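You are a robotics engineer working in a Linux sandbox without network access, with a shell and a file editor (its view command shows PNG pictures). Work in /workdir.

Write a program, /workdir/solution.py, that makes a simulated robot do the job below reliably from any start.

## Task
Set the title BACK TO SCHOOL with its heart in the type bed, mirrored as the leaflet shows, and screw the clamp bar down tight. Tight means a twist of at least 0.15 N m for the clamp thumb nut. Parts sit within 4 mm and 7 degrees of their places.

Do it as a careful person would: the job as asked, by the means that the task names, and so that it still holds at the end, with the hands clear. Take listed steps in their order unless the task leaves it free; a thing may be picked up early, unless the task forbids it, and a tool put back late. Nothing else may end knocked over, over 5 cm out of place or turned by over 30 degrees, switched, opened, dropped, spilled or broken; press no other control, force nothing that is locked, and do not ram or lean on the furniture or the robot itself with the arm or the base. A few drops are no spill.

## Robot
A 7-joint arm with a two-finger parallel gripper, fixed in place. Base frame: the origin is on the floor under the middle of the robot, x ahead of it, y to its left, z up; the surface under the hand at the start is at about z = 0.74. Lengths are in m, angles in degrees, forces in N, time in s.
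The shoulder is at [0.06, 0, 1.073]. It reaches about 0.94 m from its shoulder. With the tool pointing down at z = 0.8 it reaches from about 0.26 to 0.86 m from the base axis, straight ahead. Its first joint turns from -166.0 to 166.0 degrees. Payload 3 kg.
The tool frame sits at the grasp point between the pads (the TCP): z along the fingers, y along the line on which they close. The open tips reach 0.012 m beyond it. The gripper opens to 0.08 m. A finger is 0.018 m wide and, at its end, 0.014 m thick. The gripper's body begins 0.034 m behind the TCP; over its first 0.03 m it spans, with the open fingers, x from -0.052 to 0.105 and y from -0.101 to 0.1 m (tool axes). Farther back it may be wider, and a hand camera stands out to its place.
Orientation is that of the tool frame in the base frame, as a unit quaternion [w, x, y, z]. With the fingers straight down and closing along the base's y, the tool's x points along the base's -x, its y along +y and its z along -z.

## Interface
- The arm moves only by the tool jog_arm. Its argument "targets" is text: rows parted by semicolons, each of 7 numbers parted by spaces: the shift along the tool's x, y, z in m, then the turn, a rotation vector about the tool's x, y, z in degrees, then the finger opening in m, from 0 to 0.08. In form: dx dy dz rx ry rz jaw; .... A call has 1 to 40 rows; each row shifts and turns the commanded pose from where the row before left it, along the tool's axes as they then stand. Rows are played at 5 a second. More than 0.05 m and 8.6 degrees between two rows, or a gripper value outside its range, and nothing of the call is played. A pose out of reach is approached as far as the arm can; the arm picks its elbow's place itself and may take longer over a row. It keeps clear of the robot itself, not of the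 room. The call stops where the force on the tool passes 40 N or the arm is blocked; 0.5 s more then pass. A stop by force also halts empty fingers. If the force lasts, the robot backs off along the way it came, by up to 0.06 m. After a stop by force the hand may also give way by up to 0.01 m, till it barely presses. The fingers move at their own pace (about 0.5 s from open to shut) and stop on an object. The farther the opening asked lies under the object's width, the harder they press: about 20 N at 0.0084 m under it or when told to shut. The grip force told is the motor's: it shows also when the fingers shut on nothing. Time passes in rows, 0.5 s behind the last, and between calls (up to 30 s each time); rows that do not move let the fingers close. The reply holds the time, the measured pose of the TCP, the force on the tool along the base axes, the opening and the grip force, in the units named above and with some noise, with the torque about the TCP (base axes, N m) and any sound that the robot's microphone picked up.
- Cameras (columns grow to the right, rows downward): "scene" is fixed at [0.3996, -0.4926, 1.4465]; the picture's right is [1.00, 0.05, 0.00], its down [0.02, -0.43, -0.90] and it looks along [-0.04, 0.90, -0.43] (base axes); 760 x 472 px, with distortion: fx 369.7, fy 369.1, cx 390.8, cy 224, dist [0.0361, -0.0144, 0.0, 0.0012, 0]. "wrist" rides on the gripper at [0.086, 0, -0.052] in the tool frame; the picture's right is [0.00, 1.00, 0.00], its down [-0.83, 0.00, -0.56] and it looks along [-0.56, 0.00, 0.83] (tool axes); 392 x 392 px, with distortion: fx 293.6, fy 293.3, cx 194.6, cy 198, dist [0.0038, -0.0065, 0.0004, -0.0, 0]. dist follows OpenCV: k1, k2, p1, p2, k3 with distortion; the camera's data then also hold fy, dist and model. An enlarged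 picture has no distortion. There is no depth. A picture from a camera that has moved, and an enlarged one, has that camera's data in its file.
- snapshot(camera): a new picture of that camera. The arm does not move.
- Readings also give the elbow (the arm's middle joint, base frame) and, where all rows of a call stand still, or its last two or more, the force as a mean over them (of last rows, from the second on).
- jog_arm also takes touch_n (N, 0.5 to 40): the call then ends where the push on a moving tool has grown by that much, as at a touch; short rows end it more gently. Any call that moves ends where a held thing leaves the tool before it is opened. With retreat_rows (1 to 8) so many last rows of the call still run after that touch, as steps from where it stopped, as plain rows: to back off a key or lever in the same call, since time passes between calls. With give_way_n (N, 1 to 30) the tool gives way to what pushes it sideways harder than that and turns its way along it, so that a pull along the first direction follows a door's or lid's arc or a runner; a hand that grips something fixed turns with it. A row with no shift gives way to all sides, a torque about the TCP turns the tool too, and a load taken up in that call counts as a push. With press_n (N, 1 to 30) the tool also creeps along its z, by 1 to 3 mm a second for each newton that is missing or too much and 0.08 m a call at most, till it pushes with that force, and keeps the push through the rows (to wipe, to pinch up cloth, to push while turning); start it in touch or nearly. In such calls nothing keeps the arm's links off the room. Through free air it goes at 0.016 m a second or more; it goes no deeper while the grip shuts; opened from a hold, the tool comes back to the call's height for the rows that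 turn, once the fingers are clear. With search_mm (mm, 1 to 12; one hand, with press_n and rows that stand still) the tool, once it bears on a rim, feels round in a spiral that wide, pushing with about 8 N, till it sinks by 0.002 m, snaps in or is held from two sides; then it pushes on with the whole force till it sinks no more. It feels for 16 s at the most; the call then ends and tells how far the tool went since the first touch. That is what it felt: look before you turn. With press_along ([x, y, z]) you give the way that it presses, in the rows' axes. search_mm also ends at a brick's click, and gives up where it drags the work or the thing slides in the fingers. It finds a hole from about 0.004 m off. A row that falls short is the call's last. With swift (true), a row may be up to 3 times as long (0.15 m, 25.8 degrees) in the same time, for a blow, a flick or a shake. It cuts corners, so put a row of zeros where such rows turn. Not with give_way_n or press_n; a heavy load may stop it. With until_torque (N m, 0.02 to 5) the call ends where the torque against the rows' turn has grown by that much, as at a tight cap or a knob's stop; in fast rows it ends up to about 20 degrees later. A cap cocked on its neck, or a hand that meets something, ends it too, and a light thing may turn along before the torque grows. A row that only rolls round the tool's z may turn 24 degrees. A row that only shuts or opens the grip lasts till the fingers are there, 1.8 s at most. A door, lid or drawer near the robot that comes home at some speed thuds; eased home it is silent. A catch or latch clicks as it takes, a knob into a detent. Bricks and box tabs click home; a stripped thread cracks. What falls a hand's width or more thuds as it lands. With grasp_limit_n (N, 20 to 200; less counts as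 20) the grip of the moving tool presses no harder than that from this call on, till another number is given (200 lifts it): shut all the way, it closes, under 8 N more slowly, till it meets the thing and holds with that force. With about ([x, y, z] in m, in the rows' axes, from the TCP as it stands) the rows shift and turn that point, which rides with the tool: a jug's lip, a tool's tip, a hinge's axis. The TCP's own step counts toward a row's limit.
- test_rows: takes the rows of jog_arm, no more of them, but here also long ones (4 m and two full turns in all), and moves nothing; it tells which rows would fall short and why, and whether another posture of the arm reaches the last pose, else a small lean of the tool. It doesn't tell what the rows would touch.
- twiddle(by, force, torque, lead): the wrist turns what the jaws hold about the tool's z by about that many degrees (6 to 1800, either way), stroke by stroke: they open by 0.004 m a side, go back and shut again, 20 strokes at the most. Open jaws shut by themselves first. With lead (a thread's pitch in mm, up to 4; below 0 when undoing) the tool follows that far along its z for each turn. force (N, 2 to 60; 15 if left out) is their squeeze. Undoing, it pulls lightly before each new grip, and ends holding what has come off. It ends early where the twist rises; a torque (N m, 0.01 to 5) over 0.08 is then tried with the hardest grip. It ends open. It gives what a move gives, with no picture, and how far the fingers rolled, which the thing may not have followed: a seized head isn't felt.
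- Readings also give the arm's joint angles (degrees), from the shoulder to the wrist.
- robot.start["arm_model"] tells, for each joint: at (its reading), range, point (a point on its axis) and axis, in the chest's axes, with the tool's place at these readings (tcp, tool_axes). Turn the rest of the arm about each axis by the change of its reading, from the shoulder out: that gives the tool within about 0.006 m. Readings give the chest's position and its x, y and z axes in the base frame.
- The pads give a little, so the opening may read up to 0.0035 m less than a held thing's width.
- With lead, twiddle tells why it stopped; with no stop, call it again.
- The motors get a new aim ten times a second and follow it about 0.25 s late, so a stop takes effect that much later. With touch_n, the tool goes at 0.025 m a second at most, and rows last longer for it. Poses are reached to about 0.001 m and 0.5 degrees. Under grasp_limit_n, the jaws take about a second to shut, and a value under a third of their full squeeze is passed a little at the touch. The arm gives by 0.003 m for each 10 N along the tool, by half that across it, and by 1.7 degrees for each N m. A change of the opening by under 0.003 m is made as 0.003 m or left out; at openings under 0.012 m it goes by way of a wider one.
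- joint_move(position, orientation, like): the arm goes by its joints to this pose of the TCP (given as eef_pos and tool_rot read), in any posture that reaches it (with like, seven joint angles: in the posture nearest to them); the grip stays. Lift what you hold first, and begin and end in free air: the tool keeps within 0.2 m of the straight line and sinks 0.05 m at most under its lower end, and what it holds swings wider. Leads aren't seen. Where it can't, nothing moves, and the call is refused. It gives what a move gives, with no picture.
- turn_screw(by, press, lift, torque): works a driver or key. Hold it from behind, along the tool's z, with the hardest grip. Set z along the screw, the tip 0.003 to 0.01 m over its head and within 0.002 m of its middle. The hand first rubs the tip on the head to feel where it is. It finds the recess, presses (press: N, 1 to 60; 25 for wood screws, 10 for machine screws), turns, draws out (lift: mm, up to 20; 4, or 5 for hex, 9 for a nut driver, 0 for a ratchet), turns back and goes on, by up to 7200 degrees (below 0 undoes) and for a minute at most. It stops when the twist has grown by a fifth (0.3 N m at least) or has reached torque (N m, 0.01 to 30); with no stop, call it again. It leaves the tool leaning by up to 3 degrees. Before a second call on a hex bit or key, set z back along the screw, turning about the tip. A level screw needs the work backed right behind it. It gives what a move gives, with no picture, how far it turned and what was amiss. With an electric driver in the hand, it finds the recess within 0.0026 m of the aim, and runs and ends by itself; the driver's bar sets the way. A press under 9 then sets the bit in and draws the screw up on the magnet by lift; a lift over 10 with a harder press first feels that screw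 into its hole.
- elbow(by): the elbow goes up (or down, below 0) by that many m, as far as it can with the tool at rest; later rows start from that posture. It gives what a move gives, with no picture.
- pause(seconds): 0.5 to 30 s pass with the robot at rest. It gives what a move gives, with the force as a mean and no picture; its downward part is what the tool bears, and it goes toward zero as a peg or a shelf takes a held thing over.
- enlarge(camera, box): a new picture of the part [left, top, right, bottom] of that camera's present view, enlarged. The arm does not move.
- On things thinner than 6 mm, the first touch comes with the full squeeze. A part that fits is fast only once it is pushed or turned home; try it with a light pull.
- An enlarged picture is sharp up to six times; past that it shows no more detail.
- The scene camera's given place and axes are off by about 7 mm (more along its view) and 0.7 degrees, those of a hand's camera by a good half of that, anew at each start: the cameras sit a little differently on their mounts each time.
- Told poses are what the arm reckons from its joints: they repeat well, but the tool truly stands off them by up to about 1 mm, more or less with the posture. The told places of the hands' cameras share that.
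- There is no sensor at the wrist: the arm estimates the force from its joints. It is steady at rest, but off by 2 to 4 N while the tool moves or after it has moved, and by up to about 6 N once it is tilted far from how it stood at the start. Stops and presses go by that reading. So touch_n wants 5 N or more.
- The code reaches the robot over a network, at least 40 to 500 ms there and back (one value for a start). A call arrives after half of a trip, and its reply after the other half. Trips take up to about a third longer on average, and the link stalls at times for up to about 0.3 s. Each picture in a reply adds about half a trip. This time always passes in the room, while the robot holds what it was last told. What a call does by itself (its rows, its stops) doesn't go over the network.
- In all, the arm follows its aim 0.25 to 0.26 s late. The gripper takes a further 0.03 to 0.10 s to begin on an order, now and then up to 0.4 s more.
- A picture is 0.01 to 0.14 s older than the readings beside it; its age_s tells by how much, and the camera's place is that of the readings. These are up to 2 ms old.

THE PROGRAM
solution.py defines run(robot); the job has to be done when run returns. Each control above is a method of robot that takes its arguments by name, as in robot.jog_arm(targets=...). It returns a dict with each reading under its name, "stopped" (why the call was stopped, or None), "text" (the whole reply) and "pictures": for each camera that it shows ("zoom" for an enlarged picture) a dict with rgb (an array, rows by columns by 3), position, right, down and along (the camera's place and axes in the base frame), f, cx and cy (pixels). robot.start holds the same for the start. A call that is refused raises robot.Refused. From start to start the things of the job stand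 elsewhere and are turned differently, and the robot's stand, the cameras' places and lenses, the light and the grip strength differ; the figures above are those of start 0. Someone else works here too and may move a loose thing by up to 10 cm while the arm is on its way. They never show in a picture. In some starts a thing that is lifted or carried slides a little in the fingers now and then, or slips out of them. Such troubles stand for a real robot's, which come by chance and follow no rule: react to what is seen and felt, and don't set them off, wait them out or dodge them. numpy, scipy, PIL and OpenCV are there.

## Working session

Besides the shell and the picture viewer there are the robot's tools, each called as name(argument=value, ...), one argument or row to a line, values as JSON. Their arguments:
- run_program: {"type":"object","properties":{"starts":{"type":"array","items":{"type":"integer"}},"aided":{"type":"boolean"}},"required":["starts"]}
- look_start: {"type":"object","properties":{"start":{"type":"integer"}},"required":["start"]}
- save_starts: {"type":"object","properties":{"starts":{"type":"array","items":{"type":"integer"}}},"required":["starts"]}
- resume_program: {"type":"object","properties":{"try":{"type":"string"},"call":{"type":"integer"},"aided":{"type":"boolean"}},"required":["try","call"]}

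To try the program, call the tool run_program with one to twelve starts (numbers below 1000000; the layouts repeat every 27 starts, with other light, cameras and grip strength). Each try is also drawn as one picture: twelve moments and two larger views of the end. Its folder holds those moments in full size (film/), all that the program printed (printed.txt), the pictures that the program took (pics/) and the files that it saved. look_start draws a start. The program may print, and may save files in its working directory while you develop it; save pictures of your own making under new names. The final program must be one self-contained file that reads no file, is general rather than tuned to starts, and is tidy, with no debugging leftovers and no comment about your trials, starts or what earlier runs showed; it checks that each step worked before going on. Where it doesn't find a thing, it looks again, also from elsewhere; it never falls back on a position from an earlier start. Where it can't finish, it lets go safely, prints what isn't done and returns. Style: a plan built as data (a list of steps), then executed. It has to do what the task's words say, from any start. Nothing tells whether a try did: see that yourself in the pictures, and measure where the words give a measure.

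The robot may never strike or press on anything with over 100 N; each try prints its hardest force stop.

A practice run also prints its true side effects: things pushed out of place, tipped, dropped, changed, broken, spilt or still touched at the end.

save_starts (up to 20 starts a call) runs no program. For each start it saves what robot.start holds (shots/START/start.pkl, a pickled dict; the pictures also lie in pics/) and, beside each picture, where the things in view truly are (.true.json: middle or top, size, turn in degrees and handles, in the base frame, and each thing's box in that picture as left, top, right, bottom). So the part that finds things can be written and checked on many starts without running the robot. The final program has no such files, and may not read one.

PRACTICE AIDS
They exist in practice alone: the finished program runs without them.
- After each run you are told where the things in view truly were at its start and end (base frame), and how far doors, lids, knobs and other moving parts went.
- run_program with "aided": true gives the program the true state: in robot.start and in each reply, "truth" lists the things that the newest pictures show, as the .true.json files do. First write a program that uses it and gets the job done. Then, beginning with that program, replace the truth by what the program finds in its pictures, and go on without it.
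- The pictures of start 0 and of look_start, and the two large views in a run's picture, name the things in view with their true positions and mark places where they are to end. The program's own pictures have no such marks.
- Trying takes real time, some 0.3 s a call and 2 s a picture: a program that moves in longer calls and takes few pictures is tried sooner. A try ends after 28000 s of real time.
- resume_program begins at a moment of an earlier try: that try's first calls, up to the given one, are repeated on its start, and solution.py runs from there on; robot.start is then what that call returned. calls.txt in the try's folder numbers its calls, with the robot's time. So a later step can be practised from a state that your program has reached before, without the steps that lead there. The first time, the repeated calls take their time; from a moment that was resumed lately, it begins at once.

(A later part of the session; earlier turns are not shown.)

```bash
cd /workdir && cat src/00_head.py src/20_geometry.py src/30_vision.py src/50_arm.py
```

```text
"""Sets BACK (heart) TO / SCHOOL, mirrored, in the type bed, lays the clamp bar on and screws it down."""

import itertools
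from dataclasses import dataclass
from functools import lru_cache

import cv2
import numpy as np
from numpy.linalg import inv, norm
from scipy.spatial.transform import Rotation

MM = 0.001
X, Y, Z = np.eye(3)

CAMERA_MOUNT = np.array([[0, -0.826797, -0.5625, 0.08635],
                         [1, 0, 0, 0],
                         [0, -0.5625, 0.826797, -0.0519],
                         [0, 0, 0, 1]])


CAMERA_SLANT = 34.2
SHOULDER = np.array([0.06, 0.0, 1.073])
WRIST_BEHIND, WRIST_ASIDE = 0.207, 0.088
ROLL_MIDDLE = -45.0
NEAREST = 0.33
JAW_OPEN = 0.08


# --------------------------------------------------------------------------------------
# Poses (4 x 4 matrices) and boxes
# --------------------------------------------------------------------------------------


def pose_of(position=(0, 0, 0), rotation=None):
    pose = np.eye(4)
    pose[:3, 3] = position
    if rotation is not None:
        pose[:3, :3] = rotation
    return pose


def turn(axis, degrees):
    return Rotation.from_rotvec(np.radians(degrees) * np.asarray(axis, float)).as_matrix()


def from_twist(twist):
    return pose_of(twist[:3], Rotation.from_rotvec(twist[3:]).as_matrix())


def to_twist(pose):
    return np.r_[pose[:3, 3], Rotation.from_matrix(pose[:3, :3]).as_rotvec()]


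def apply(pose, points):
    return np.asarray(points, float) @ pose[:3, :3].T + pose[:3, 3]


def shifted(pose, shift):
    return pose_of(shift) @ pose


def unit(vectors):
    return vectors / np.maximum(norm(vectors, axis=-1, keepdims=True), 1e-12)


def heading(vector):
    return np.degrees(np.arctan2(vector[1], vector[0]))


def wrap(angle, period=360.0):
    return (angle + period / 2) % period - period / 2


def angle_between(a, b):
    return np.degrees(np.arctan2(norm(np.cross(a, b)), np.dot(a, b)))


def swing(a, b):
    """The shortest rotation that takes direction a to direction b."""
    return turn(unit(np.cross(a, b)), angle_between(a, b))


def box_edges(low, high):
    """The twelve edges of a box, each with the normals of the two faces that meet there."""
    bounds, axes = np.array([low, high], float), np.eye(3)
    for along, i, j in itertools.product(range(3), (0, 1), (0, 1)):
        a, b = (along + 1) % 3, (along + 2) % 3
        ends = bounds.copy()
        ends[:, a], ends[:, b] = bounds[i, a], bounds[j, b]
        yield ends, axes[a] * (2 * i - 1), axes[b] * (2 * j - 1)


def box_corners(low, high):
    return np.array(list(itertools.product(*zip(low, high))), float)


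def box_distance(points, low, high):
    return norm(np.maximum(0, np.maximum(np.subtract(low, points), np.subtract(points, high))), axis=-1)


def behind_box(points, eye, low, high):
    """Tells for each point whether the box hides it from the eye."""
    way = eye - points
    way = np.where(np.abs(way) < 1e-9, 1e-9, way)
    a, b = (np.asarray(low) - points) / way, (np.asarray(high) - points) / way
    return np.maximum(np.minimum(a, b).max(1), 0) < np.minimum(np.maximum(a, b).min(1), 1)


def along_lines(lines, spacing, trim=0.0):
    """Sample points on straight lines, and the direction of the line at each."""
    points, tangents = [], []
    for a, b in np.asarray(lines, float):
        length, way = norm(b - a), unit(b - a)
        count = max(1, round((length - 2 * trim) / spacing))
        at = trim + (np.arange(count) + 0.5) / count * (length - 2 * trim)
        points.append(a + at[:, None] * way)
        tangents.append(np.tile(way, (count, 1)))
    return np.vstack(points), np.vstack(tangents)


def along_circle(centre, radius, count):
    angle = np.linspace(0, 2 * np.pi, count, endpoint=False)
    outward = np.c_[np.cos(angle), np.sin(angle), np.zeros(count)]
    return centre + radius * outward, np.cross(Z, outward)


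def joined(*samples):
    return np.vstack([s[0] for s in samples]), np.vstack([s[1] for s in samples])


# --------------------------------------------------------------------------------------
# Pictures, and fitting a shape's edges to them
# --------------------------------------------------------------------------------------


class View:
    """An undistorted picture with the pose of the camera that took it."""

    def __init__(self, picture, correction=np.eye(4)):
        self.rgb = np.asarray(picture["rgb"])
        self.size = np.array(self.rgb.shape[1::-1])
        self.f = picture["f"]
        self.centre = np.array([picture["cx"], picture["cy"]]) - 0.5
        u, _, v = np.linalg.svd(np.array([picture[k] for k in ("right", "down", "along")]).T)
        self.told = pose_of(picture["position"], u @ v)
        self.pose = self.told @ correction
        self.tool = self.told @ inv(CAMERA_MOUNT)
        self.smooth = cv2.GaussianBlur(self.rgb.astype(np.float32), (0, 0), 0.7)
        logs = np.log(self.smooth + 8)
        self.redness = logs[..., 0] - logs[..., 1]
        self.yellowness = logs[..., 1] - logs[..., 2]
        self.screens = []  # boxes (pose, low, high) that hide whatever lies behind them

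    @property
    def eye(self):
        return self.pose[:3, 3]

    def project(self, points):
        local = (np.asarray(points, float) - self.eye) @ self.pose[:3, :3]
        return local[..., :2] / np.maximum(local[..., 2:], 1e-3) * self.f + self.centre

    def onto_plane(self, pixels, point, normal=Z):
        flat = (np.asarray(pixels, float) - self.centre) / self.f
        rays = flat @ self.pose[:3, :2].T + self.pose[:3, 2]
        return self.eye + rays * (np.dot(point - self.eye, normal) / (rays @ normal))[..., None]

    def shows(self, points, margin=3):
        points = np.atleast_2d(points)
        pixels = self.project(points)
        shown = ((pixels >= margin) & (pixels <= self.size - 1 - margin)).all(1)
        for pose, low, high in self.screens:
            back = inv(pose)
            shown &= ~behind_box(apply(back, points), apply(back, self.eye), low, high)
        return shown

    def outline(self, boxes):
        """The mask of the pixels that these boxes cover."""
        mask = np.zeros(self.rgb.shape[:2], np.uint8)
        for pose, low, high in boxes:
            pixels = np.clip(self.project(apply(pose, box_corners(low, high))), -2e4, 2e4)
            cv2.fillConvexPoly(mask, cv2.convexHull(np.round(pixels).astype(np.int32)), 1)
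        return mask > 0

    def scale(self, point):
        """Pixels per metre at a point."""
        return self.f / max(0.02, np.dot(point - self.eye, self.pose[:3, 2]))


def sample(image, pixels):
    pixels = pixels.astype(np.float32)
    return cv2.remap(image, pixels[..., 0], pixels[..., 1], cv2.INTER_LINEAR, borderMode=cv2.BORDER_REPLICATE)


def blobs(mask, least=1):
    """The pixels (column, row) of each connected part of a mask, largest first."""
    count, labels, stats, _ = cv2.connectedComponentsWithStats(mask.astype(np.uint8))
    order = sorted(range(1, count), key=lambda k: -stats[k, cv2.CC_STAT_AREA])
    return [np.argwhere(labels == k)[:, ::-1] for k in order if stats[k, cv2.CC_STAT_AREA] >= least]


class EdgeSearch:
    """The colour steps that a view shows across a shape's edges, near where they are expected."""

    def __init__(self, view, shape, pose, reach):
        points, tangents = shape.edges(apply(inv(pose), view.eye))
        shown = view.shows(apply(pose, points))
        self.view, self.points = view, points[shown]
        if not shown.any():
            return
        world = apply(pose, self.points)
        self.scales = view.f / ((world - view.eye) @ view.pose[:3, 2])
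        self.pixels = view.project(world)
        along = unit(view.project(world + 1e-4 * tangents[shown] @ pose[:3, :3].T) - self.pixels)
        self.across = along[:, ::-1] * [1, -1]
        half = int(np.clip(reach * np.median(self.scales), 3, 80)) + 2
        offsets = np.arange(-half, half + 1.0)
        line = self.pixels[:, None] + self.across[:, None] * offsets[:, None]
        colours = np.mean([sample(view.smooth, line + k * along[:, None]) for k in (-3, -1.5, 0, 1.5, 3)], axis=0)
        step = norm(colours[:, 2:] - colours[:, :-2], axis=2)
        before, here, after = step[:, :-2], step[:, 1:-1], step[:, 2:]
        peak = (here >= before) & (here > after)
        faint = 2.0 + 0.03 * colours.mean(axis=(1, 2))[:, None]
        strength = np.where(peak, here**2 / (here**2 + faint**2) * np.minimum(here / (8 * faint), 1) ** 0.5, 0)
        at = offsets[2:-2] + 0.5 * (before - after) / np.where(peak, before - 2 * here + after, -1e9)
        best = np.argsort(-strength, axis=1)[:, :8]
        self.strength = np.take_along_axis(strength, best, 1)
        self.at = np.take_along_axis(at, best, 1)

    def offsets(self, pose):
        return ((self.view.project(apply(pose, self.points)) - self.pixels) * self.across).sum(1)

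    def match(self, pose, spread):
        """For each sample: how far off its edge lies, in pixels, and how surely there is one."""
        gaps = self.at - self.offsets(pose)[:, None]
        width = np.maximum(spread * self.scales, 0.8)[:, None]
        weights = self.strength * np.exp(-0.5 * (gaps / width) ** 2)
        total = weights.sum(1)
        return (weights * gaps).sum(1) / (total + 1e-9), total / (total + 0.12)

    def slopes(self, pose):
        here = self.offsets(pose)
        return np.column_stack([(self.offsets(pose @ nudge) - here) / 1e-5 for nudge in NUDGES])


NUDGES = [from_twist(1e-5 * row) for row in np.eye(6)]


def fit_edges(views, shape, pose, doubt, spreads):
    """Moves a shape from a guessed pose until its edges lie on those in the views.

    doubt tells how far off the guess may be (mm along, then degrees about, the shape's axes);
    spreads tells, round by round, how far from its edge a sample may lie (mm).
    Returns the pose and the share of the shape's edges that the views bear out.
    """
    guess = pose
    stiffness = np.diag(1 / np.r_[np.multiply(doubt[:3], MM), np.radians(doubt[3:])] ** 2)
    support = 0.0
    for spread in np.multiply(spreads, MM):
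        searches = [EdgeSearch(view, shape, pose, 3 * spread) for view in views]
        searches = [search for search in searches if len(search.points)]
        if sum(len(search.points) for search in searches) < 20:
            return pose, 0.0
        slopes = [search.slopes(pose) for search in searches]
        for _ in range(5):
            matrix, pull, sureness = stiffness.copy(), stiffness @ to_twist(inv(pose) @ guess), []
            for search, slope in zip(searches, slopes):
                gap, sure = search.match(pose, spread)
                weight = sure / np.maximum(spread * search.scales, 1.0) ** 2
                matrix += slope.T @ (slope * weight[:, None])
                pull += slope.T @ (gap * weight)
                sureness.append(sure)
            pose = pose @ from_twist(np.linalg.solve(matrix, pull))
            support = float(np.concatenate(sureness).mean())
    return pose, support


# --------------------------------------------------------------------------------------
# The arm and its camera
# --------------------------------------------------------------------------------------


class Setback(Exception):
    """A step did not work out; it may be tried again."""


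def pointing_down(yaw, pitch=0.0):
    """A tool rotation whose camera looks toward the heading yaw; pitch raises the camera's side."""
    return turn(Z, yaw) @ np.diag([-1.0, 1.0, -1.0]) @ turn(Y, pitch)


def lean_and_yaw(pose):
    lean = swing(-Z, pose[:3, 2])
    return Rotation.from_matrix(lean).as_rotvec(), heading(-lean.T @ pose[:3, 0])


def bearing(point):
    return heading(point - SHOULDER)


def wrist_roll(pose):
    """About how far the last joint stands from the middle of its range at this pose."""
    return wrap(bearing(pose[:3, 3]) - lean_and_yaw(pose)[1] - ROLL_MIDDLE)


def stretch(pose):
    """The least distance from the shoulder to the wrist at this pose."""
    way = pose[:3, 3] - WRIST_BEHIND * pose[:3, 2] - SHOULDER
    along = way @ pose[:3, 2]
    return np.hypot(along, norm(way - along * pose[:3, 2]) - WRIST_ASIDE)


def viewpoint(target, distance, yaw, slant):
    """The tool pose from which the camera looks at a point, slant degrees off the vertical."""
    rotation = pointing_down(yaw, CAMERA_SLANT - slant)
    return pose_of(target - rotation @ apply(CAMERA_MOUNT, distance * Z), rotation)


def between(a, b, share):
    twist = to_twist(inv(a) @ b)
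    return a @ from_twist(share * twist)


class Arm:
    """Moves the tool to poses in the base frame and takes pictures with the hand camera."""

    def __init__(self, robot):
        self.robot = robot
        self.reading = robot.start
        self.jaw = min(JAW_OPEN, self.opening)
        self.correction = np.eye(4)  # the camera's true pose in its told one
        self.bias = View(robot.start["pictures"]["wrist"]).tool[:3, 3] - self.reading["eef_pos"]
        self.aim = self.pose

    @property
    def pose(self):
        w, x, y, z = self.reading["tool_rot"]
        return pose_of(self.reading["eef_pos"] + self.bias, Rotation.from_quat([x, y, z, w]).as_matrix())

    @property
    def opening(self):
        return self.reading["opening"]

    def _text(self, stations):
        rows, last = [], self.aim
        for pose, jaw in stations:
            twist = to_twist(inv(last) @ pose)
            rows.append(" ".join(f"{value:.6f}" for value in (*twist[:3], *np.degrees(twist[3:]), jaw)))
            last = pose
        return "; ".join(rows)

    def play(self, stations, free=True, **options):
        """Plays (pose, opening) rows; returns why they were stopped, or None."""
        for first in range(0, len(stations), 40):
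            part = stations[first:first + 40]
            self.reading = self.robot.jog_arm(targets=self._text(part), **options)
            self.aim, self.jaw = part[-1]
            if self.reading["stopped"] or "press_n" in options:
                self.aim = self.pose
                return self.reading["stopped"]
        if free:
            self.aim = between(self.aim, self.pose, 0.35)
        return None

    def move(self, *goals, jaw=None, step=0.04, rest=1, **options):
        """Goes through the goals in straight lines."""
        jaw = self.jaw if jaw is None else float(np.clip(jaw, 0, JAW_OPEN))
        poses = [self.aim]
        for goal in goals:
            last = poses[-1]
            twist = to_twist(inv(last) @ goal)
            count = int(max(norm(twist[:3]) / step, np.degrees(norm(twist[3:])) / 8.4)) + 1
            poses += [between(last, goal, (k + 1) / count) for k in range(count)]
        return self.play([(pose, jaw) for pose in poses[1:] + [poses[-1]] * rest], **options)

    def set_jaw(self, opening, **options):
        self.move(jaw=opening, rest=3, free=False, **options)

    def route(self, goal, height, start=None):
        """Waypoints up to a height, across, and down to the goal, keeping the last joint in range."""
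        if start is None:
            start = self.aim
            joint = self.reading["joint angles"][6] - ROLL_MIDDLE
            roll_from = joint + wrap(wrist_roll(start) - joint)
        else:
            roll_from = wrist_roll(start)
        roll_to = wrist_roll(goal)
        a, b = (np.r_[pose[:2, 3], max(pose[2, 3], height)] for pose in (start, goal))
        lean_from, lean_to = lean_and_yaw(start)[0], lean_and_yaw(goal)[0]
        count = int(max(norm(b - a) / 0.075, abs(roll_to - roll_from - wrap(bearing(b) - bearing(a))) / 23)) + 1
        waypoints = []
        for share in np.linspace(0, 1, count + 1):
            point = a + share * (b - a)
            outward = (point - SHOULDER) * [1, 1, 0]
            if 0 < share < 1:
                point = point + unit(outward) * max(0.0, NEAREST - norm(outward))
            lean = Rotation.from_rotvec(lean_from + share * (lean_to - lean_from)).as_matrix()
            yaw = bearing(point) - ROLL_MIDDLE - (roll_from + share * (roll_to - roll_from))
            waypoints.append(pose_of(point, lean @ pointing_down(yaw)))
        return waypoints + [goal]

    def reaches(self, waypoints):
        reply = self.robot.test_rows(targets=self._text([(pose, self.jaw) for pose in waypoints]))
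        return "would fall short" not in reply

    def settle(self, goal, miss, tries=14):
        """Steps aside and back until the tool happens to stop where miss(pose) is at most 1."""
        for attempt in range(tries):
            if miss(self.pose) <= 1 + 0.06 * attempt:
                return True
            aside = turn(Z, 137 * attempt) @ [1.3 * MM, 0, 1.5 * MM]
            self.move(shifted(goal, aside), shifted(goal, aside), goal, rest=3)
        return miss(self.pose) <= 2

    def look(self, points=None, margin=0.0):
        """A picture by the hand camera, enlarged to what holds these points with a margin around them."""
        start = self.robot.start["pictures"]["wrist"]
        size = np.array(start["rgb"].shape[1::-1])
        low, high = np.zeros(2), size
        if points is not None:
            local = apply(inv(self.pose @ CAMERA_MOUNT @ self.correction), np.atleast_2d(points))
            depth = np.maximum(local[:, 2:], 0.02)
            pixels = local[:, :2] / depth * start["f"] + [start["cx"], start["cy"]]
            low = np.clip((pixels - margin * start["f"] / depth).min(0), 0, size)
            high = np.clip((pixels + margin * start["f"] / depth).max(0), 0, size)
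            half = np.clip((high - low).max(), size.min() / 6, size.min()) / 2
            middle = np.clip((low + high) / 2, half, size - half)
            low, high = middle - half, middle + half
        reply = self.robot.enlarge(camera="wrist", box=[int(round(v)) for v in (*low, *high)])
        view = View(reply["pictures"]["zoom"], self.correction)
        view.screens = [(view.tool, *box) for box in finger_boxes(self.opening)]
        self.bias = view.tool[:3, 3] - self.reading["eef_pos"]
        return view
```

```bash
cd /workdir && cat dev/p6.py dev/m3.py dev/m2.py dev/show.py dev/grid.py && ls runs/010_start6 runs/010_start6/pics | head -40 && cat runs/010_start6/printed.txt | head -30
```

```text
exec_src=None
def run(robot):
    arm=Arm(robot); log=[]
    def go(goal,h=.9):
        w=arm.route(goal,h)
        if not arm.reaches(w): print('unreachable'); return False
        arm.move(*w,rest=3); return True
    sv=View(robot.start['pictures']['scene']); mat=find_mat(sv); yaw=heading(mat[:3,1])
    for q,d,y,sl in(([.5,0,0],.35,yaw-70,40),([.5,-.1,0],.35,yaw-20,20),([.1,.25,.1],.4,yaw,55),([-.1,.25,.1],.4,yaw-15,55),([-.4,.1,0],.45,yaw+50,55)):
        if go(viewpoint(apply(mat,q),d,y,sl),1.0): arm.look()
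    p=sv.eye+sv.pose[:3,2]*.55; p[2]=1.05; print(p)
    for dy in(90,180):
        go(pose_of(p,pointing_down(heading(p-sv.eye)+dy)))
        u=sv.project(p+.06*Z); robot.enlarge(camera='scene',box=[int(v) for v in(u[0]-110,u[1]-70,u[0]+110,u[1]+70)]); log.append(arm.pose)
    pickle.dump((log,mat),open('log.pkl','wb'))
import pickle,json
for f in('00_head','20_geometry','30_vision'): exec(open(f'src/{f}.py').read())
np.set_printoptions(precision=3,suppress=True,linewidth=160)
from scipy.optimize import least_squares
def ld(n):
    p=json.load(open(f'runs/010_start6/pics/{n:03d}_zoom.json')); p['rgb']=cv2.imread(f'runs/010_start6/pics/{n:03d}_zoom.png')[:,:,::-1]
    return View(p,pickle.load(open('dev/cal007.pkl','rb'))['corr'] if n<20 else np.eye(4))
(A,B),mat=pickle.load(open('runs/010_start6/log.pkl','rb'))
mat=pose_of([.66,-.05,.74],turn(Z,-90))
v=ld(21)
for nm,px,y in(('box',(620,691),.015),('box',(676,691),.015),('cam',(1000,678),.0125),('cam',(1042,630),.0125),('cam',(951,643),.0125),('hand',(700,815),.1),('hand',(804,815),.1),('link7',(631,505),0),('link7',(875,505),0)):
    s=np.sign(apply(inv(A),v.eye)[1]); print(nm,apply(inv(A),v.onto_plane(np.array(px)-394,apply(A,[0,s*y,0]),A[:3,1])))
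v=ld(25)
for nm,px,x in(('box',(1469,736),-.052),('box',(1557,736),-.052),('hand',(1290,716),-.016),('hand',(1250,690),-.016),('hand',(1773,690),-.016),('tip',(1410,804),-.009),('grip',(1255,460),-.05),('plug',(1800,520),0),('fing',(1351,716),-.01),('fing',(1362,742),-.01),('fing',(1385,770),-.009)):
    print(nm,apply(inv(B),v.onto_plane(np.array(px)-[1156,394],apply(B,[x,0,0]),B[:3,0])))
def tri(*o): return apply(inv(mat),least_squares(lambda X:np.concatenate([ld(n).project(X)-p for n,p in o]),[.8,-.3,.8]).x)
def flo(n,p,z=.74): return apply(inv(mat),ld(n).onto_plane(np.array(p),z*Z))
print('tray rim',tri((3,(301,276)),(7,(567-394,177))),'foot',flo(3,(62,165)),flo(3,(283,225)))
print('leaflet foot',flo(10,(900-788,102)),flo(14,(1441-1182,88)),'P',tri((10,(1082-788,326)),(14,(1333-1182,328))),'x',tri((10,(1112-788,240)),(14,(1351-1182,241))))
print('corner',flo(18,(178,673-394)),'mat',flo(18,(153,592-394),.746),flo(18,(378,475-394),.746),flo(3,(52,57),.746),flo(3,(354,165),.746))
for s,tray,leaf in((24,((2,(92,183)),),((1,(100,374)),(2,(276,374)))),(21,((0,(92,182)),),((1,(113,384)),(2,(177,382)))),(22,((0,(85,182)),),((1,(100,380)),(2,(139,381))))):
    W=[View(p) for p in pickle.load(open(f'runs/009_start{s}/log.pkl','rb')) if p['tag']=='wide']
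    P=np.vstack([w.onto_plane(blobs((w.redness<-.2)&(w.smooth[...,1]>30),50)[0],.746*Z) for w in W])
    (cx,cy),(w,h),a=cv2.minAreaRect(P[:,:2].astype('f4')); a+=90*(w<h); T=pose_of([cx,cy,.74],turn(Z,a)); T=T if T[:2,1]@[cx,cy]>0 else T@pose_of(rotation=turn(Z,180))
    print(s,round(w,3),round(h,3),[apply(inv(T),W[i].onto_plane(np.array(p),.74*Z)) for i,p in tray+leaf])
import sys; sys.path.insert(0,'dev')
import pickle
from grid import grid
for f in('00_head','20_geometry','30_vision'): exec(open(f'src/{f}.py').read())
np.set_printoptions(precision=2,suppress=True,linewidth=160)
from scipy.optimize import least_squares
def load(run):
    import glob
    L=pickle.load(open(glob.glob(f'runs/{run}*')[0]+'/log.pkl','rb')); C=pickle.load(open(f'dev/cal{run}.pkl','rb'))
    V=[]
    for p in L:
        v=View(p,C['corr']); v.pose=C['Ts'].get(p['last']['clock'],v.pose); v.p=p; V.append(v)
    return V
def rect(v,T,half,res=.05e-3):
    a=np.arange(-half[0],half[0]+1e-9,res);b=np.arange(half[1],-half[1]-1e-9,-res)
    A,B=np.meshgrid(a,b); return sample(v.smooth,v.project(apply(T,np.dstack([A,B,0*A]))))
from scipy.signal import find_peaks
from scipy.ndimage import gaussian_filter1d as g1
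def prof(v,T,o,d,w,lo,hi,thr=1.0):
    s=np.arange(lo,hi,.05); t=np.linspace(-1,1,21)
    P=(np.array(o)+s[:,None,None]*np.array(d)+t[None,:,None]*np.array(w))*MM
    c=sample(v.smooth,v.project(apply(T,P))).mean(1); g=g1(c,1.5,axis=0,order=1); m=norm(g,axis=1)
    return ' '.join('%.2f(%+d)'%(s[k],m[k]*np.sign(g[k].sum())) for k in find_peaks(m,height=thr)[0])
if __name__=='__main__':
    V=load('006')
    class B:
        def edges(s,eye):
            bx=np.array([[[-10,-15,0],[10,15,5]],[[-10,-12,5],[10,12,21]]])*MM
            P,T=along_lines([e for b in bx for e,n1,n2 in box_edges(*b) if max((eye-e[0])@n1,(eye-e[0])@n2)>0],.001,.001)
            ok=~(behind_box(P,eye,bx[0,0]+1e-4,bx[0,1]-1e-4)|behind_box(P,eye,bx[1,0]+1e-4,bx[1,1]-1e-4))
            return P[ok],T[ok]
    T,s=fit_edges(V[57:64],B(),pose_of([.56,-.212,.746],turn(Z,82)),[3]*6,[1,.5,.3,.2]); print(to_twist(T)*[1e3,1e3,1e3,57.3,57.3,57.3],s)
    for i in (57,61):
        print(i,'x top',prof(V[i],T,[0,0,21],X,Y*4,-13,13)); print('  y top',prof(V[i],T,[0,0,21],Y,X,-17,17)); print('  y foot',prof(V[i],T,[0,0,4.7],Y,X,-17,17)); print('  glyph y',prof(V[i],T,[5,0,23],Y,X,-11,11))
    for i in (58,59,60,63):
        e=apply(inv(T),V[i].eye); print(i,e*1000)
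        if abs(e[0])>abs(e[1]):
            sx=np.sign(e[0]); print('  z side',prof(V[i],T,[10*sx,0,0],Z,Y*4,-3,23)); print('  y foot',prof(V[i],T,[9.7*sx,0,2.5],Y,Z,-17,17)); print('  y body',prof(V[i],T,[9.7*sx,0,15],Y,Z,-17,17))
        else:
            sy=np.sign(e[1]); print('  z foot',prof(V[i],T,[0,15*sy,0],Z,X*4,-3,8)); print('  z body',prof(V[i],T,[0,12*sy,0],Z,X,2,23)); print('  z glyph',prof(V[i],T,[5,10*sy,0],Z,X,19,25));print('  x foot',prof(V[i],T,[0,14.7*sy,2.5],X,Z,-13,13)); print('  x body',prof(V[i],T,[0,11.7*sy,13],X,Z,-13,13))
    V=load('007')
    T=pose_of([.67,-.05,.753],turn(Z,-90))
    for i in (35,37,39):
        print('bar',i,apply(inv(T),V[i].eye)*1000); print('  x tab',prof(V[i],T,[0,0,4],X,Y*.5,75,125,.4)); print('  x top',prof(V[i],T,[0,0,13],X,Y*.5,75,92,.4)); print('  y tab',prof(V[i],T,[106,0,4],Y,X*.5,-15,15,.4)); print('  y top',prof(V[i],T,[80,0,13],Y,X*.5,-15,15,.4))
    print('  z tab',prof(V[37],T,[100,-8,0],Z,X*3,-3,16,.3)); print('  z top',prof(V[37],T,[80,-8,0],Z,X*3,-3,16,.3))
    T=pose_of([.706,.158,.746])
    for i in (41,43):
        print('nut',i,apply(inv(T),V[i].eye)*1000); print('  x',prof(V[i],T,[0,0,11],X,Y*.5,-30,15,2)); print('  y',prof(V[i],T,[0,0,11],Y,X*.5,-15,15,2))
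import sys,pickle,glob,cv2,numpy as np
sys.path.insert(0,'dev')
from grid import grid
L=pickle.load(open(glob.glob(f'runs/{sys.argv[1]}*')[0]+'/log.pkl','rb'))
out=sys.argv[2]; cols=int(sys.argv[3]); size=int(sys.argv[4]); gam=float(sys.argv[5])
ims=[]
for i,p in enumerate(L):
    if p['tag'] in sys.argv[6:] or str(i) in sys.argv[6:]:
        im=(255*(p['rgb'][:,:,::-1]/255.)**gam).astype(np.uint8).copy()
        cv2.putText(im,f"{i} {p['tag']}",(3,14),0,.5,(0,255,255),1); ims.append(im)
cv2.imwrite(f'v/{out}.png',grid(ims,cols,size or None))
import sys,cv2,numpy as np,glob
def grid(ims,cols=4,size=None):
    if size: ims=[cv2.resize(i,(int(i.shape[1]*size/i.shape[0]),size),interpolation=cv2.INTER_AREA if size<i.shape[0] else cv2.INTER_CUBIC) for i in ims]
    rows=[]
    for k in range(0,len(ims),cols):
        r=ims[k:k+cols]; h=max(i.shape[0] for i in r)
        rows.append(np.hstack([np.pad(i,((0,h-i.shape[0]+2),(0,2),(0,0))) for i in r]))
    w=max(r.shape[1] for r in rows)
    return np.vstack([np.pad(r,((0,0),(0,w-r.shape[1]),(0,0))) for r in rows])
if __name__=='__main__':
    d,cols,size=sys.argv[1],int(sys.argv[2]),int(sys.argv[3])
    d=glob.glob(f'runs/{d}*')[0]
    fs=[glob.glob(f'{d}/pics/{int(n):03d}_*.png')[-1] for n in sys.argv[4:]] or sorted(glob.glob(f'{d}/pics/*.png'))[2:]
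    ims=[]
    for f in fs:
        i=cv2.imread(f); cv2.putText(i,f.split('/')[-1].split('_')[0],(3,14),0,.5,(0,255,255),1); ims.append(i)
    cv2.imwrite('v/a.png',grid(ims,cols,size or None))
runs/010_start6:
calls.txt
film
film.png
log.pkl
pics
printed.txt
solution.py

runs/010_start6/pics:
000_scene.json
000_scene.png
000_wrist.json
000_wrist.png
003_zoom.json
003_zoom.png
007_zoom.json
007_zoom.png
010_zoom.json
010_zoom.png
014_zoom.json
014_zoom.png
018_zoom.json
018_zoom.png
021_zoom.json
021_zoom.png
025_zoom.json
025_zoom.png
[0.66673813 0.17975161 1.05      ]
```

```bash
cd /workdir && cat dev/p5.py dev/fing.py && cat tab.py && python3 tab.py 0
```

```text
import pickle
def finger_boxes(o): return []
def find_mat(view):
    m=cv2.morphologyEx(((view.redness<-.15)&(view.smooth[...,1]>30)).astype('u1'),cv2.MORPH_CLOSE,np.ones((3,3)))
    parts=[view.onto_plane(b,.746*Z)[:,:2].astype('f4') for b in blobs(m,50)]
    P=parts[0]
    for q in parts[1:]:
        sides=cv2.minAreaRect(np.vstack([P,q]))[1]
        if max(sides)<.82 and min(sides)<.36: P=np.vstack([P,q])
    (cx,cy),(w,h),a=cv2.minAreaRect(P)
    if w<h: a+=90
    T=pose_of([cx,cy,.746],turn(Z,a))
    return T if T[:2,1]@[cx,cy]>0 else T@pose_of(rotation=turn(Z,180))
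def run(robot):
    log=[]; enl=robot.enlarge; tag=['']
    class R:
        def __getattr__(s,k): return getattr(robot,k)
        def enlarge(s,**kw):
            r=enl(**kw); p=dict(r['pictures']['zoom']); p['tag']=tag[0]; p['truth']=r['truth']; p['last']={k:v for k,v in arm.reading.items() if k not in('pictures','truth')}; log.append(p); return r
    arm=Arm(R())
    def go(goal,h=.86):
        w=arm.route(goal,h)
        if not arm.reaches(w): print('unreachable',tag); return False
        s=arm.move(*w,rest=3)
        if s: print('stopped',s)
        return True
    sv=View(robot.start['pictures']['scene']); mat=find_mat(sv); yaw=heading(mat[:3,1])
    things=list(robot.start['truth']); xs=[-.28,.03,.33]
    if apply(inv(mat),arm.pose[:3,3])[0]>0: xs=xs[::-1]
    for k,x in enumerate(xs):
        tag[0]='wide'; go(viewpoint(apply(mat,[x,-.12,0]),.42,yaw,12),1.0); arm.look()
        for t in log[-1]['truth']:
            if t not in things: things.append(t)
        for t in things:
            q=apply(inv(mat),t['centre'])
            if np.argmin(abs(np.array(xs)-q[0]))==k and('block' in t['name'] and (t['tilt'] or t['name'][7:9] in('e ','n ') or round(t['yaw'])%3==0)):
                tag[0]='far'; arm.look(t['centre'],.035); log[-1]['thing']=t
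        if k==1:
            tag[0]='fing'
            for jaw in (0,.08):
                arm.set_jaw(jaw)
                for s in ((-1,1) if jaw else (0,)): arm.look(apply(arm.pose,[0,s*(jaw/2+.008),-.002]),.02)
    bed=things[0]; c=np.array(bed['centre']); tag[0]='bed'
    ys=sorted([bed['yaw']+d for d in(0,90,180,270)],key=lambda y:abs(wrap(y-bearing(c)-30)))
    for y,sl in((ys[0],15),(ys[2],34)):
        if go(viewpoint(c,.23,y,sl)): arm.look()
    for t in things:
        if 'block' in t['name'] and t['tilt']>15:
            c=np.array(t['centre']); tag[0]='near'
            if go(viewpoint(c,.2,bearing(c),35)): arm.look(c,.035); log[-1]['thing']=t
    pickle.dump(log,open('log.pkl','wb')); pickle.dump((things,mat),open('things.pkl','wb'))
import sys; sys.path.insert(0,'dev')
from cal import *
from grid import grid
runs=sys.argv[1:]
D=[];C0=[]
for k,run in enumerate(runs):
    L=pickle.load(open(glob.glob(f'runs/{run}*')[0]+'/log.pkl','rb')); C=pickle.load(open(f'dev/cal{run}.pkl','rb')); C0.append(C['corr'])
    for p in L:
        if p['tag']=='fing' and p['f']>400: D.append((k,p,p['last']['opening']))
    if k==0: L0=L
def tri(uv1,uv2):
    T=MOUNT@C0[0]
    def f(X): return np.r_[pr(L0[1],T,X*[1,-1,1]-[0,L0[1]['last']['opening']/2,0])-uv1,pr(L0[7],T,X*[1,-1,1]-[0,L0[7]['last']['opening']/2,0])-uv2]
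    return least_squares(f,np.zeros(3)).x
def onx(uv,x):
    T=MOUNT@C0[0];p=L0[7]; d=T[:3,:3]@np.r_[(np.array(uv)-[p['cx']-.5,p['cy']-.5])/p['f'],1]; X=T[:3,3]+d*(x-T[0,3])/d[0]
    return (X+[0,p['last']['opening']/2,0])*[1,-1,1]
V=[tri((113,59),(177,60)),tri((50,186),(143,187)),tri((72,59),(132,60)),tri((208,62),(260,62)),tri((52,192),(155,192)),tri((108,290),(180,290)),tri((185,282),(255,282)),tri((60,75),(125,75))]
V+=[onx((90,188),V[1][0]),onx((0,268),V[1][0]),onx((82,391),V[5][0]),onx((184,282),V[6][0])]
V=np.array(V); print(V*1000)
E=[(0,1),(2,0),(0,3),(4,5),(11,6),(7,8),(8,9),(5,10)]
t=np.linspace(.15,.85,12)[:,None]
def pts(V2,o):
    P=[];Tn=[];I=[]
    for s,W in zip((-1,1),V2):
        W=(W+[0,o/2,0])*[1,s,1]
        for n,(a,b) in enumerate(E): P.append(W[a]+(W[b]-W[a])*t); Tn.append((W[b]-W[a])/np.linalg.norm(W[b]-W[a])+0*t); I+=[n+len(E)*(s>0)]*len(t)
    return np.vstack(P),np.vstack(Tn),np.array(I)
nv=V.size
def unpack(x):
    W=V+x[:nv].reshape(-1,3); d=x[nv:2*nv].reshape(-1,3)
    return (W-d,W+d),[MOUNT@c@se3(x[2*nv+6*k:2*nv+6*k+6]) for k,c in enumerate(C0)]
x=np.zeros(2*nv+6*len(C0))
for reach in (6,3,2):
    V2,Ts=unpack(x); M=[]
    for k,p,o in D:
        P,Tn,I=pts(V2,o); uv=pr(p,Ts[k],P); tn=pr(p,Ts[k],P+Tn*1e-4)-uv; tn/=np.linalg.norm(tn,axis=1)[:,None]; n=tn[:,::-1]*[1,-1]
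        s=np.arange(-reach-1,reach+1.01,.5); im=cv2.GaussianBlur(p['rgb'].astype('f4'),(0,0),.8)
        pf=sum(cv2.remap(im,*(uv[:,None]+n[:,None]*s[None,:,None]+tn[:,None]*q).astype('f4').transpose(2,0,1),cv2.INTER_CUBIC) for q in(-2,0,2))/3
        g=np.linalg.norm(pf[:,2:]-pf[:,:-2],axis=2); j=g[:,1:-1].argmax(1)+1; r=np.arange(len(g))
        a,b,c=g[r,j-1],g[r,j],g[r,j+1]; off=s[j+1]+.25*(a-c)/(a-2*b+c-1e-9)
        ok=((uv>6)&(uv<385)).all(1)&(b>8)&(b>=a)&(b>=c)
        M.append((ok,(uv+n*off[:,None])[ok],n[ok],I[ok]))
    def res(x):
        V2,Ts=unpack(x)
        return np.concatenate([((pr(p,Ts[k],pts(V2,o)[0][m[0]])-m[1])*m[2]).sum(1) for (k,p,o),m in zip(D,M)])
    def f(x):
        r=res(x); r=r/np.sqrt(np.sqrt(1+(r/.3)**2))
        return np.r_[r/.3,x[:nv]/.001,x[nv:2*nv]/.00005,x[2*nv:]/np.tile([.0002]*3+[.001]*3,len(C0))]
    x=least_squares(f,x,x_scale=1e-3).x
    r=res(x); print('rms px',np.sqrt(np.mean(r**2)),np.median(abs(r)))
V2,Ts=unpack(x); print(np.hstack(V2)*1000)
I=np.concatenate([m[3] for m in M]); print([round(r[I==i].std(),2) for i in range(2*len(E))])
for k in range(len(C0)): print(mmdeg(se3(x[2*nv+6*k:2*nv+6*k+6])),'at tcp',mmdeg(Ts[k]@inv(MOUNT@C0[k])))
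pickle.dump((V2,E),open('dev/fing.pkl','wb'))
import json,pickle,sys,numpy as np
for s in map(int,sys.argv[1:]):
    st=pickle.load(open(f'shots/{s}/start.pkl','rb'))
    t=json.load(open(f'shots/{s}/pics/000_scene.true.json'))['things']
    print('==',s,st['eef_pos'],st['pictures']['scene']['position'],len(t))
    for o in t:
        c=o['centre']
        print('  ',o['name'].replace(' type block','').replace('letter ',''),c,o['size'],o['yaw'],o['tilt'],o['foot_top_z'],round(np.hypot(c[0]-.06,c[1]),2), {k:v for k,v in o.items() if k not in('name','centre','size','yaw','tilt','foot_top_z','box')} or '')
== 0 [0.0617, 0.4688, 0.9963] [ 0.3996 -0.4926  1.4465] 16
   steel type bed [0.53, 0.512, 0.761] [0.25, 0.092, 0.03] 141.0 0 [0.746, 0.776] 0.7 
   b [0.576, 0.704, 0.758] [0.016, 0.03, 0.023] -39.0 0 [0.746, 0.769] 0.87 
   a [0.687, 0.339, 0.758] [0.02, 0.03, 0.023] 135.0 0 [0.746, 0.769] 0.71 
   c [0.639, 0.552, 0.758] [0.018, 0.03, 0.023] 180.0 0 [0.746, 0.769] 0.8 
   k [0.301, 0.663, 0.758] [0.02, 0.03, 0.023] 76.0 0 [0.746, 0.769] 0.71 
   heart [0.49, 0.336, 0.752] [0.022, 0.03, 0.023] -177.0 0 [0.74, 0.763] 0.55 
   t [0.793, 0.359, 0.758] [0.018, 0.03, 0.023] -100.0 0 [0.746, 0.769] 0.82 
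   o [0.168, 0.643, 0.752] [0.019, 0.03, 0.023] -169.0 0 [0.74, 0.763] 0.65 
   s [0.709, 0.415, 0.758] [0.016, 0.03, 0.023] -25.0 0 [0.746, 0.769] 0.77 
   c [0.397, 0.605, 0.758] [0.018, 0.03, 0.023] -179.0 0 [0.746, 0.769] 0.69 
   h [0.809, 0.273, 0.758] [0.02, 0.03, 0.023] 29.0 0 [0.746, 0.769] 0.8 
   o [0.25, 0.588, 0.752] [0.019, 0.03, 0.023] -145.0 0 [0.74, 0.763] 0.62 
   o [0.702, 0.097, 0.752] [0.019, 0.03, 0.023] -143.0 0 [0.74, 0.763] 0.65 
   l [0.583, 0.58, 0.758] [0.016, 0.03, 0.023] -122.0 0 [0.746, 0.769] 0.78 
   black clamp bar [0.678, 0.588, 0.752] [0.24, 0.016, 0.013] 136.0 0 [0.746, 0.759] 0.85 
   clamp thumb nut [0.542, 0.622, 0.751] [0.022, 0.022, 0.011] 139.0 0 [0.746, 0.757] 0.79 
```

View /workdir/start0/pics/000_scene.png

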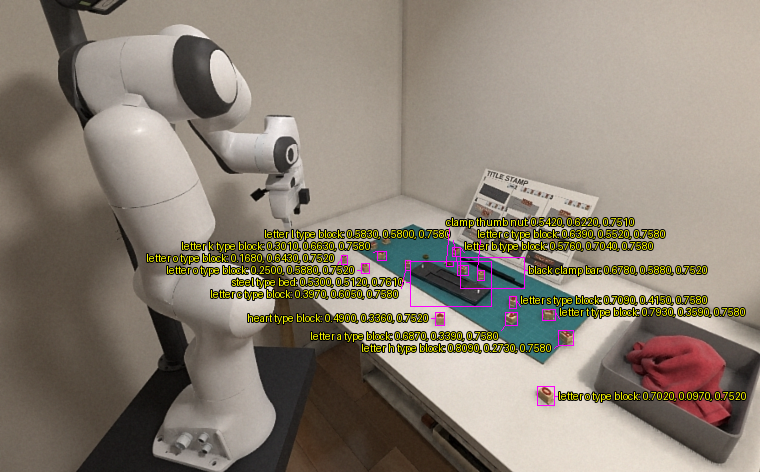

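```bash
cd /workdir && ls v && python3 dev/show.py 007 g 5 260 0.8 glyph && python3 dev/grid.py 010 4 392 3 7 10 14 && python3 dev/m3.py 2>&1 | tail -7
```

```text
a.png
b.png
m0.png
m1.png
m2.png
fing [-0.009 -0.063 -0.005]
tray rim [ 0.68   0.225 -0.338] foot [ 0.495 -0.142  0.   ] [0.491 0.141 0.   ]
leaflet foot [0.196 0.184 0.   ] [-0.223  0.186  0.   ] P [-0.043  0.327  0.257] x [-0.083  0.267  0.166]
corner [-0.682  0.38   0.   ] mat [-0.378  0.157  0.006] [-0.379 -0.159  0.006] [ 0.379 -0.157  0.006] [0.378 0.16  0.006]
24 0.316 0.756 [array([ 0.49 , -0.143,  0.   ]), array([0.203, 0.183, 0.   ]), array([0.21 , 0.182, 0.   ])]
21 0.325 0.762 [array([ 0.488, -0.146,  0.   ]), array([0.177, 0.196, 0.   ]), array([-0.241,  0.198,  0.   ])]
22 0.321 0.759 [array([ 0.488, -0.147,  0.   ]), array([0.187, 0.185, 0.   ]), array([-0.189,  0.184,  0.   ])]
```

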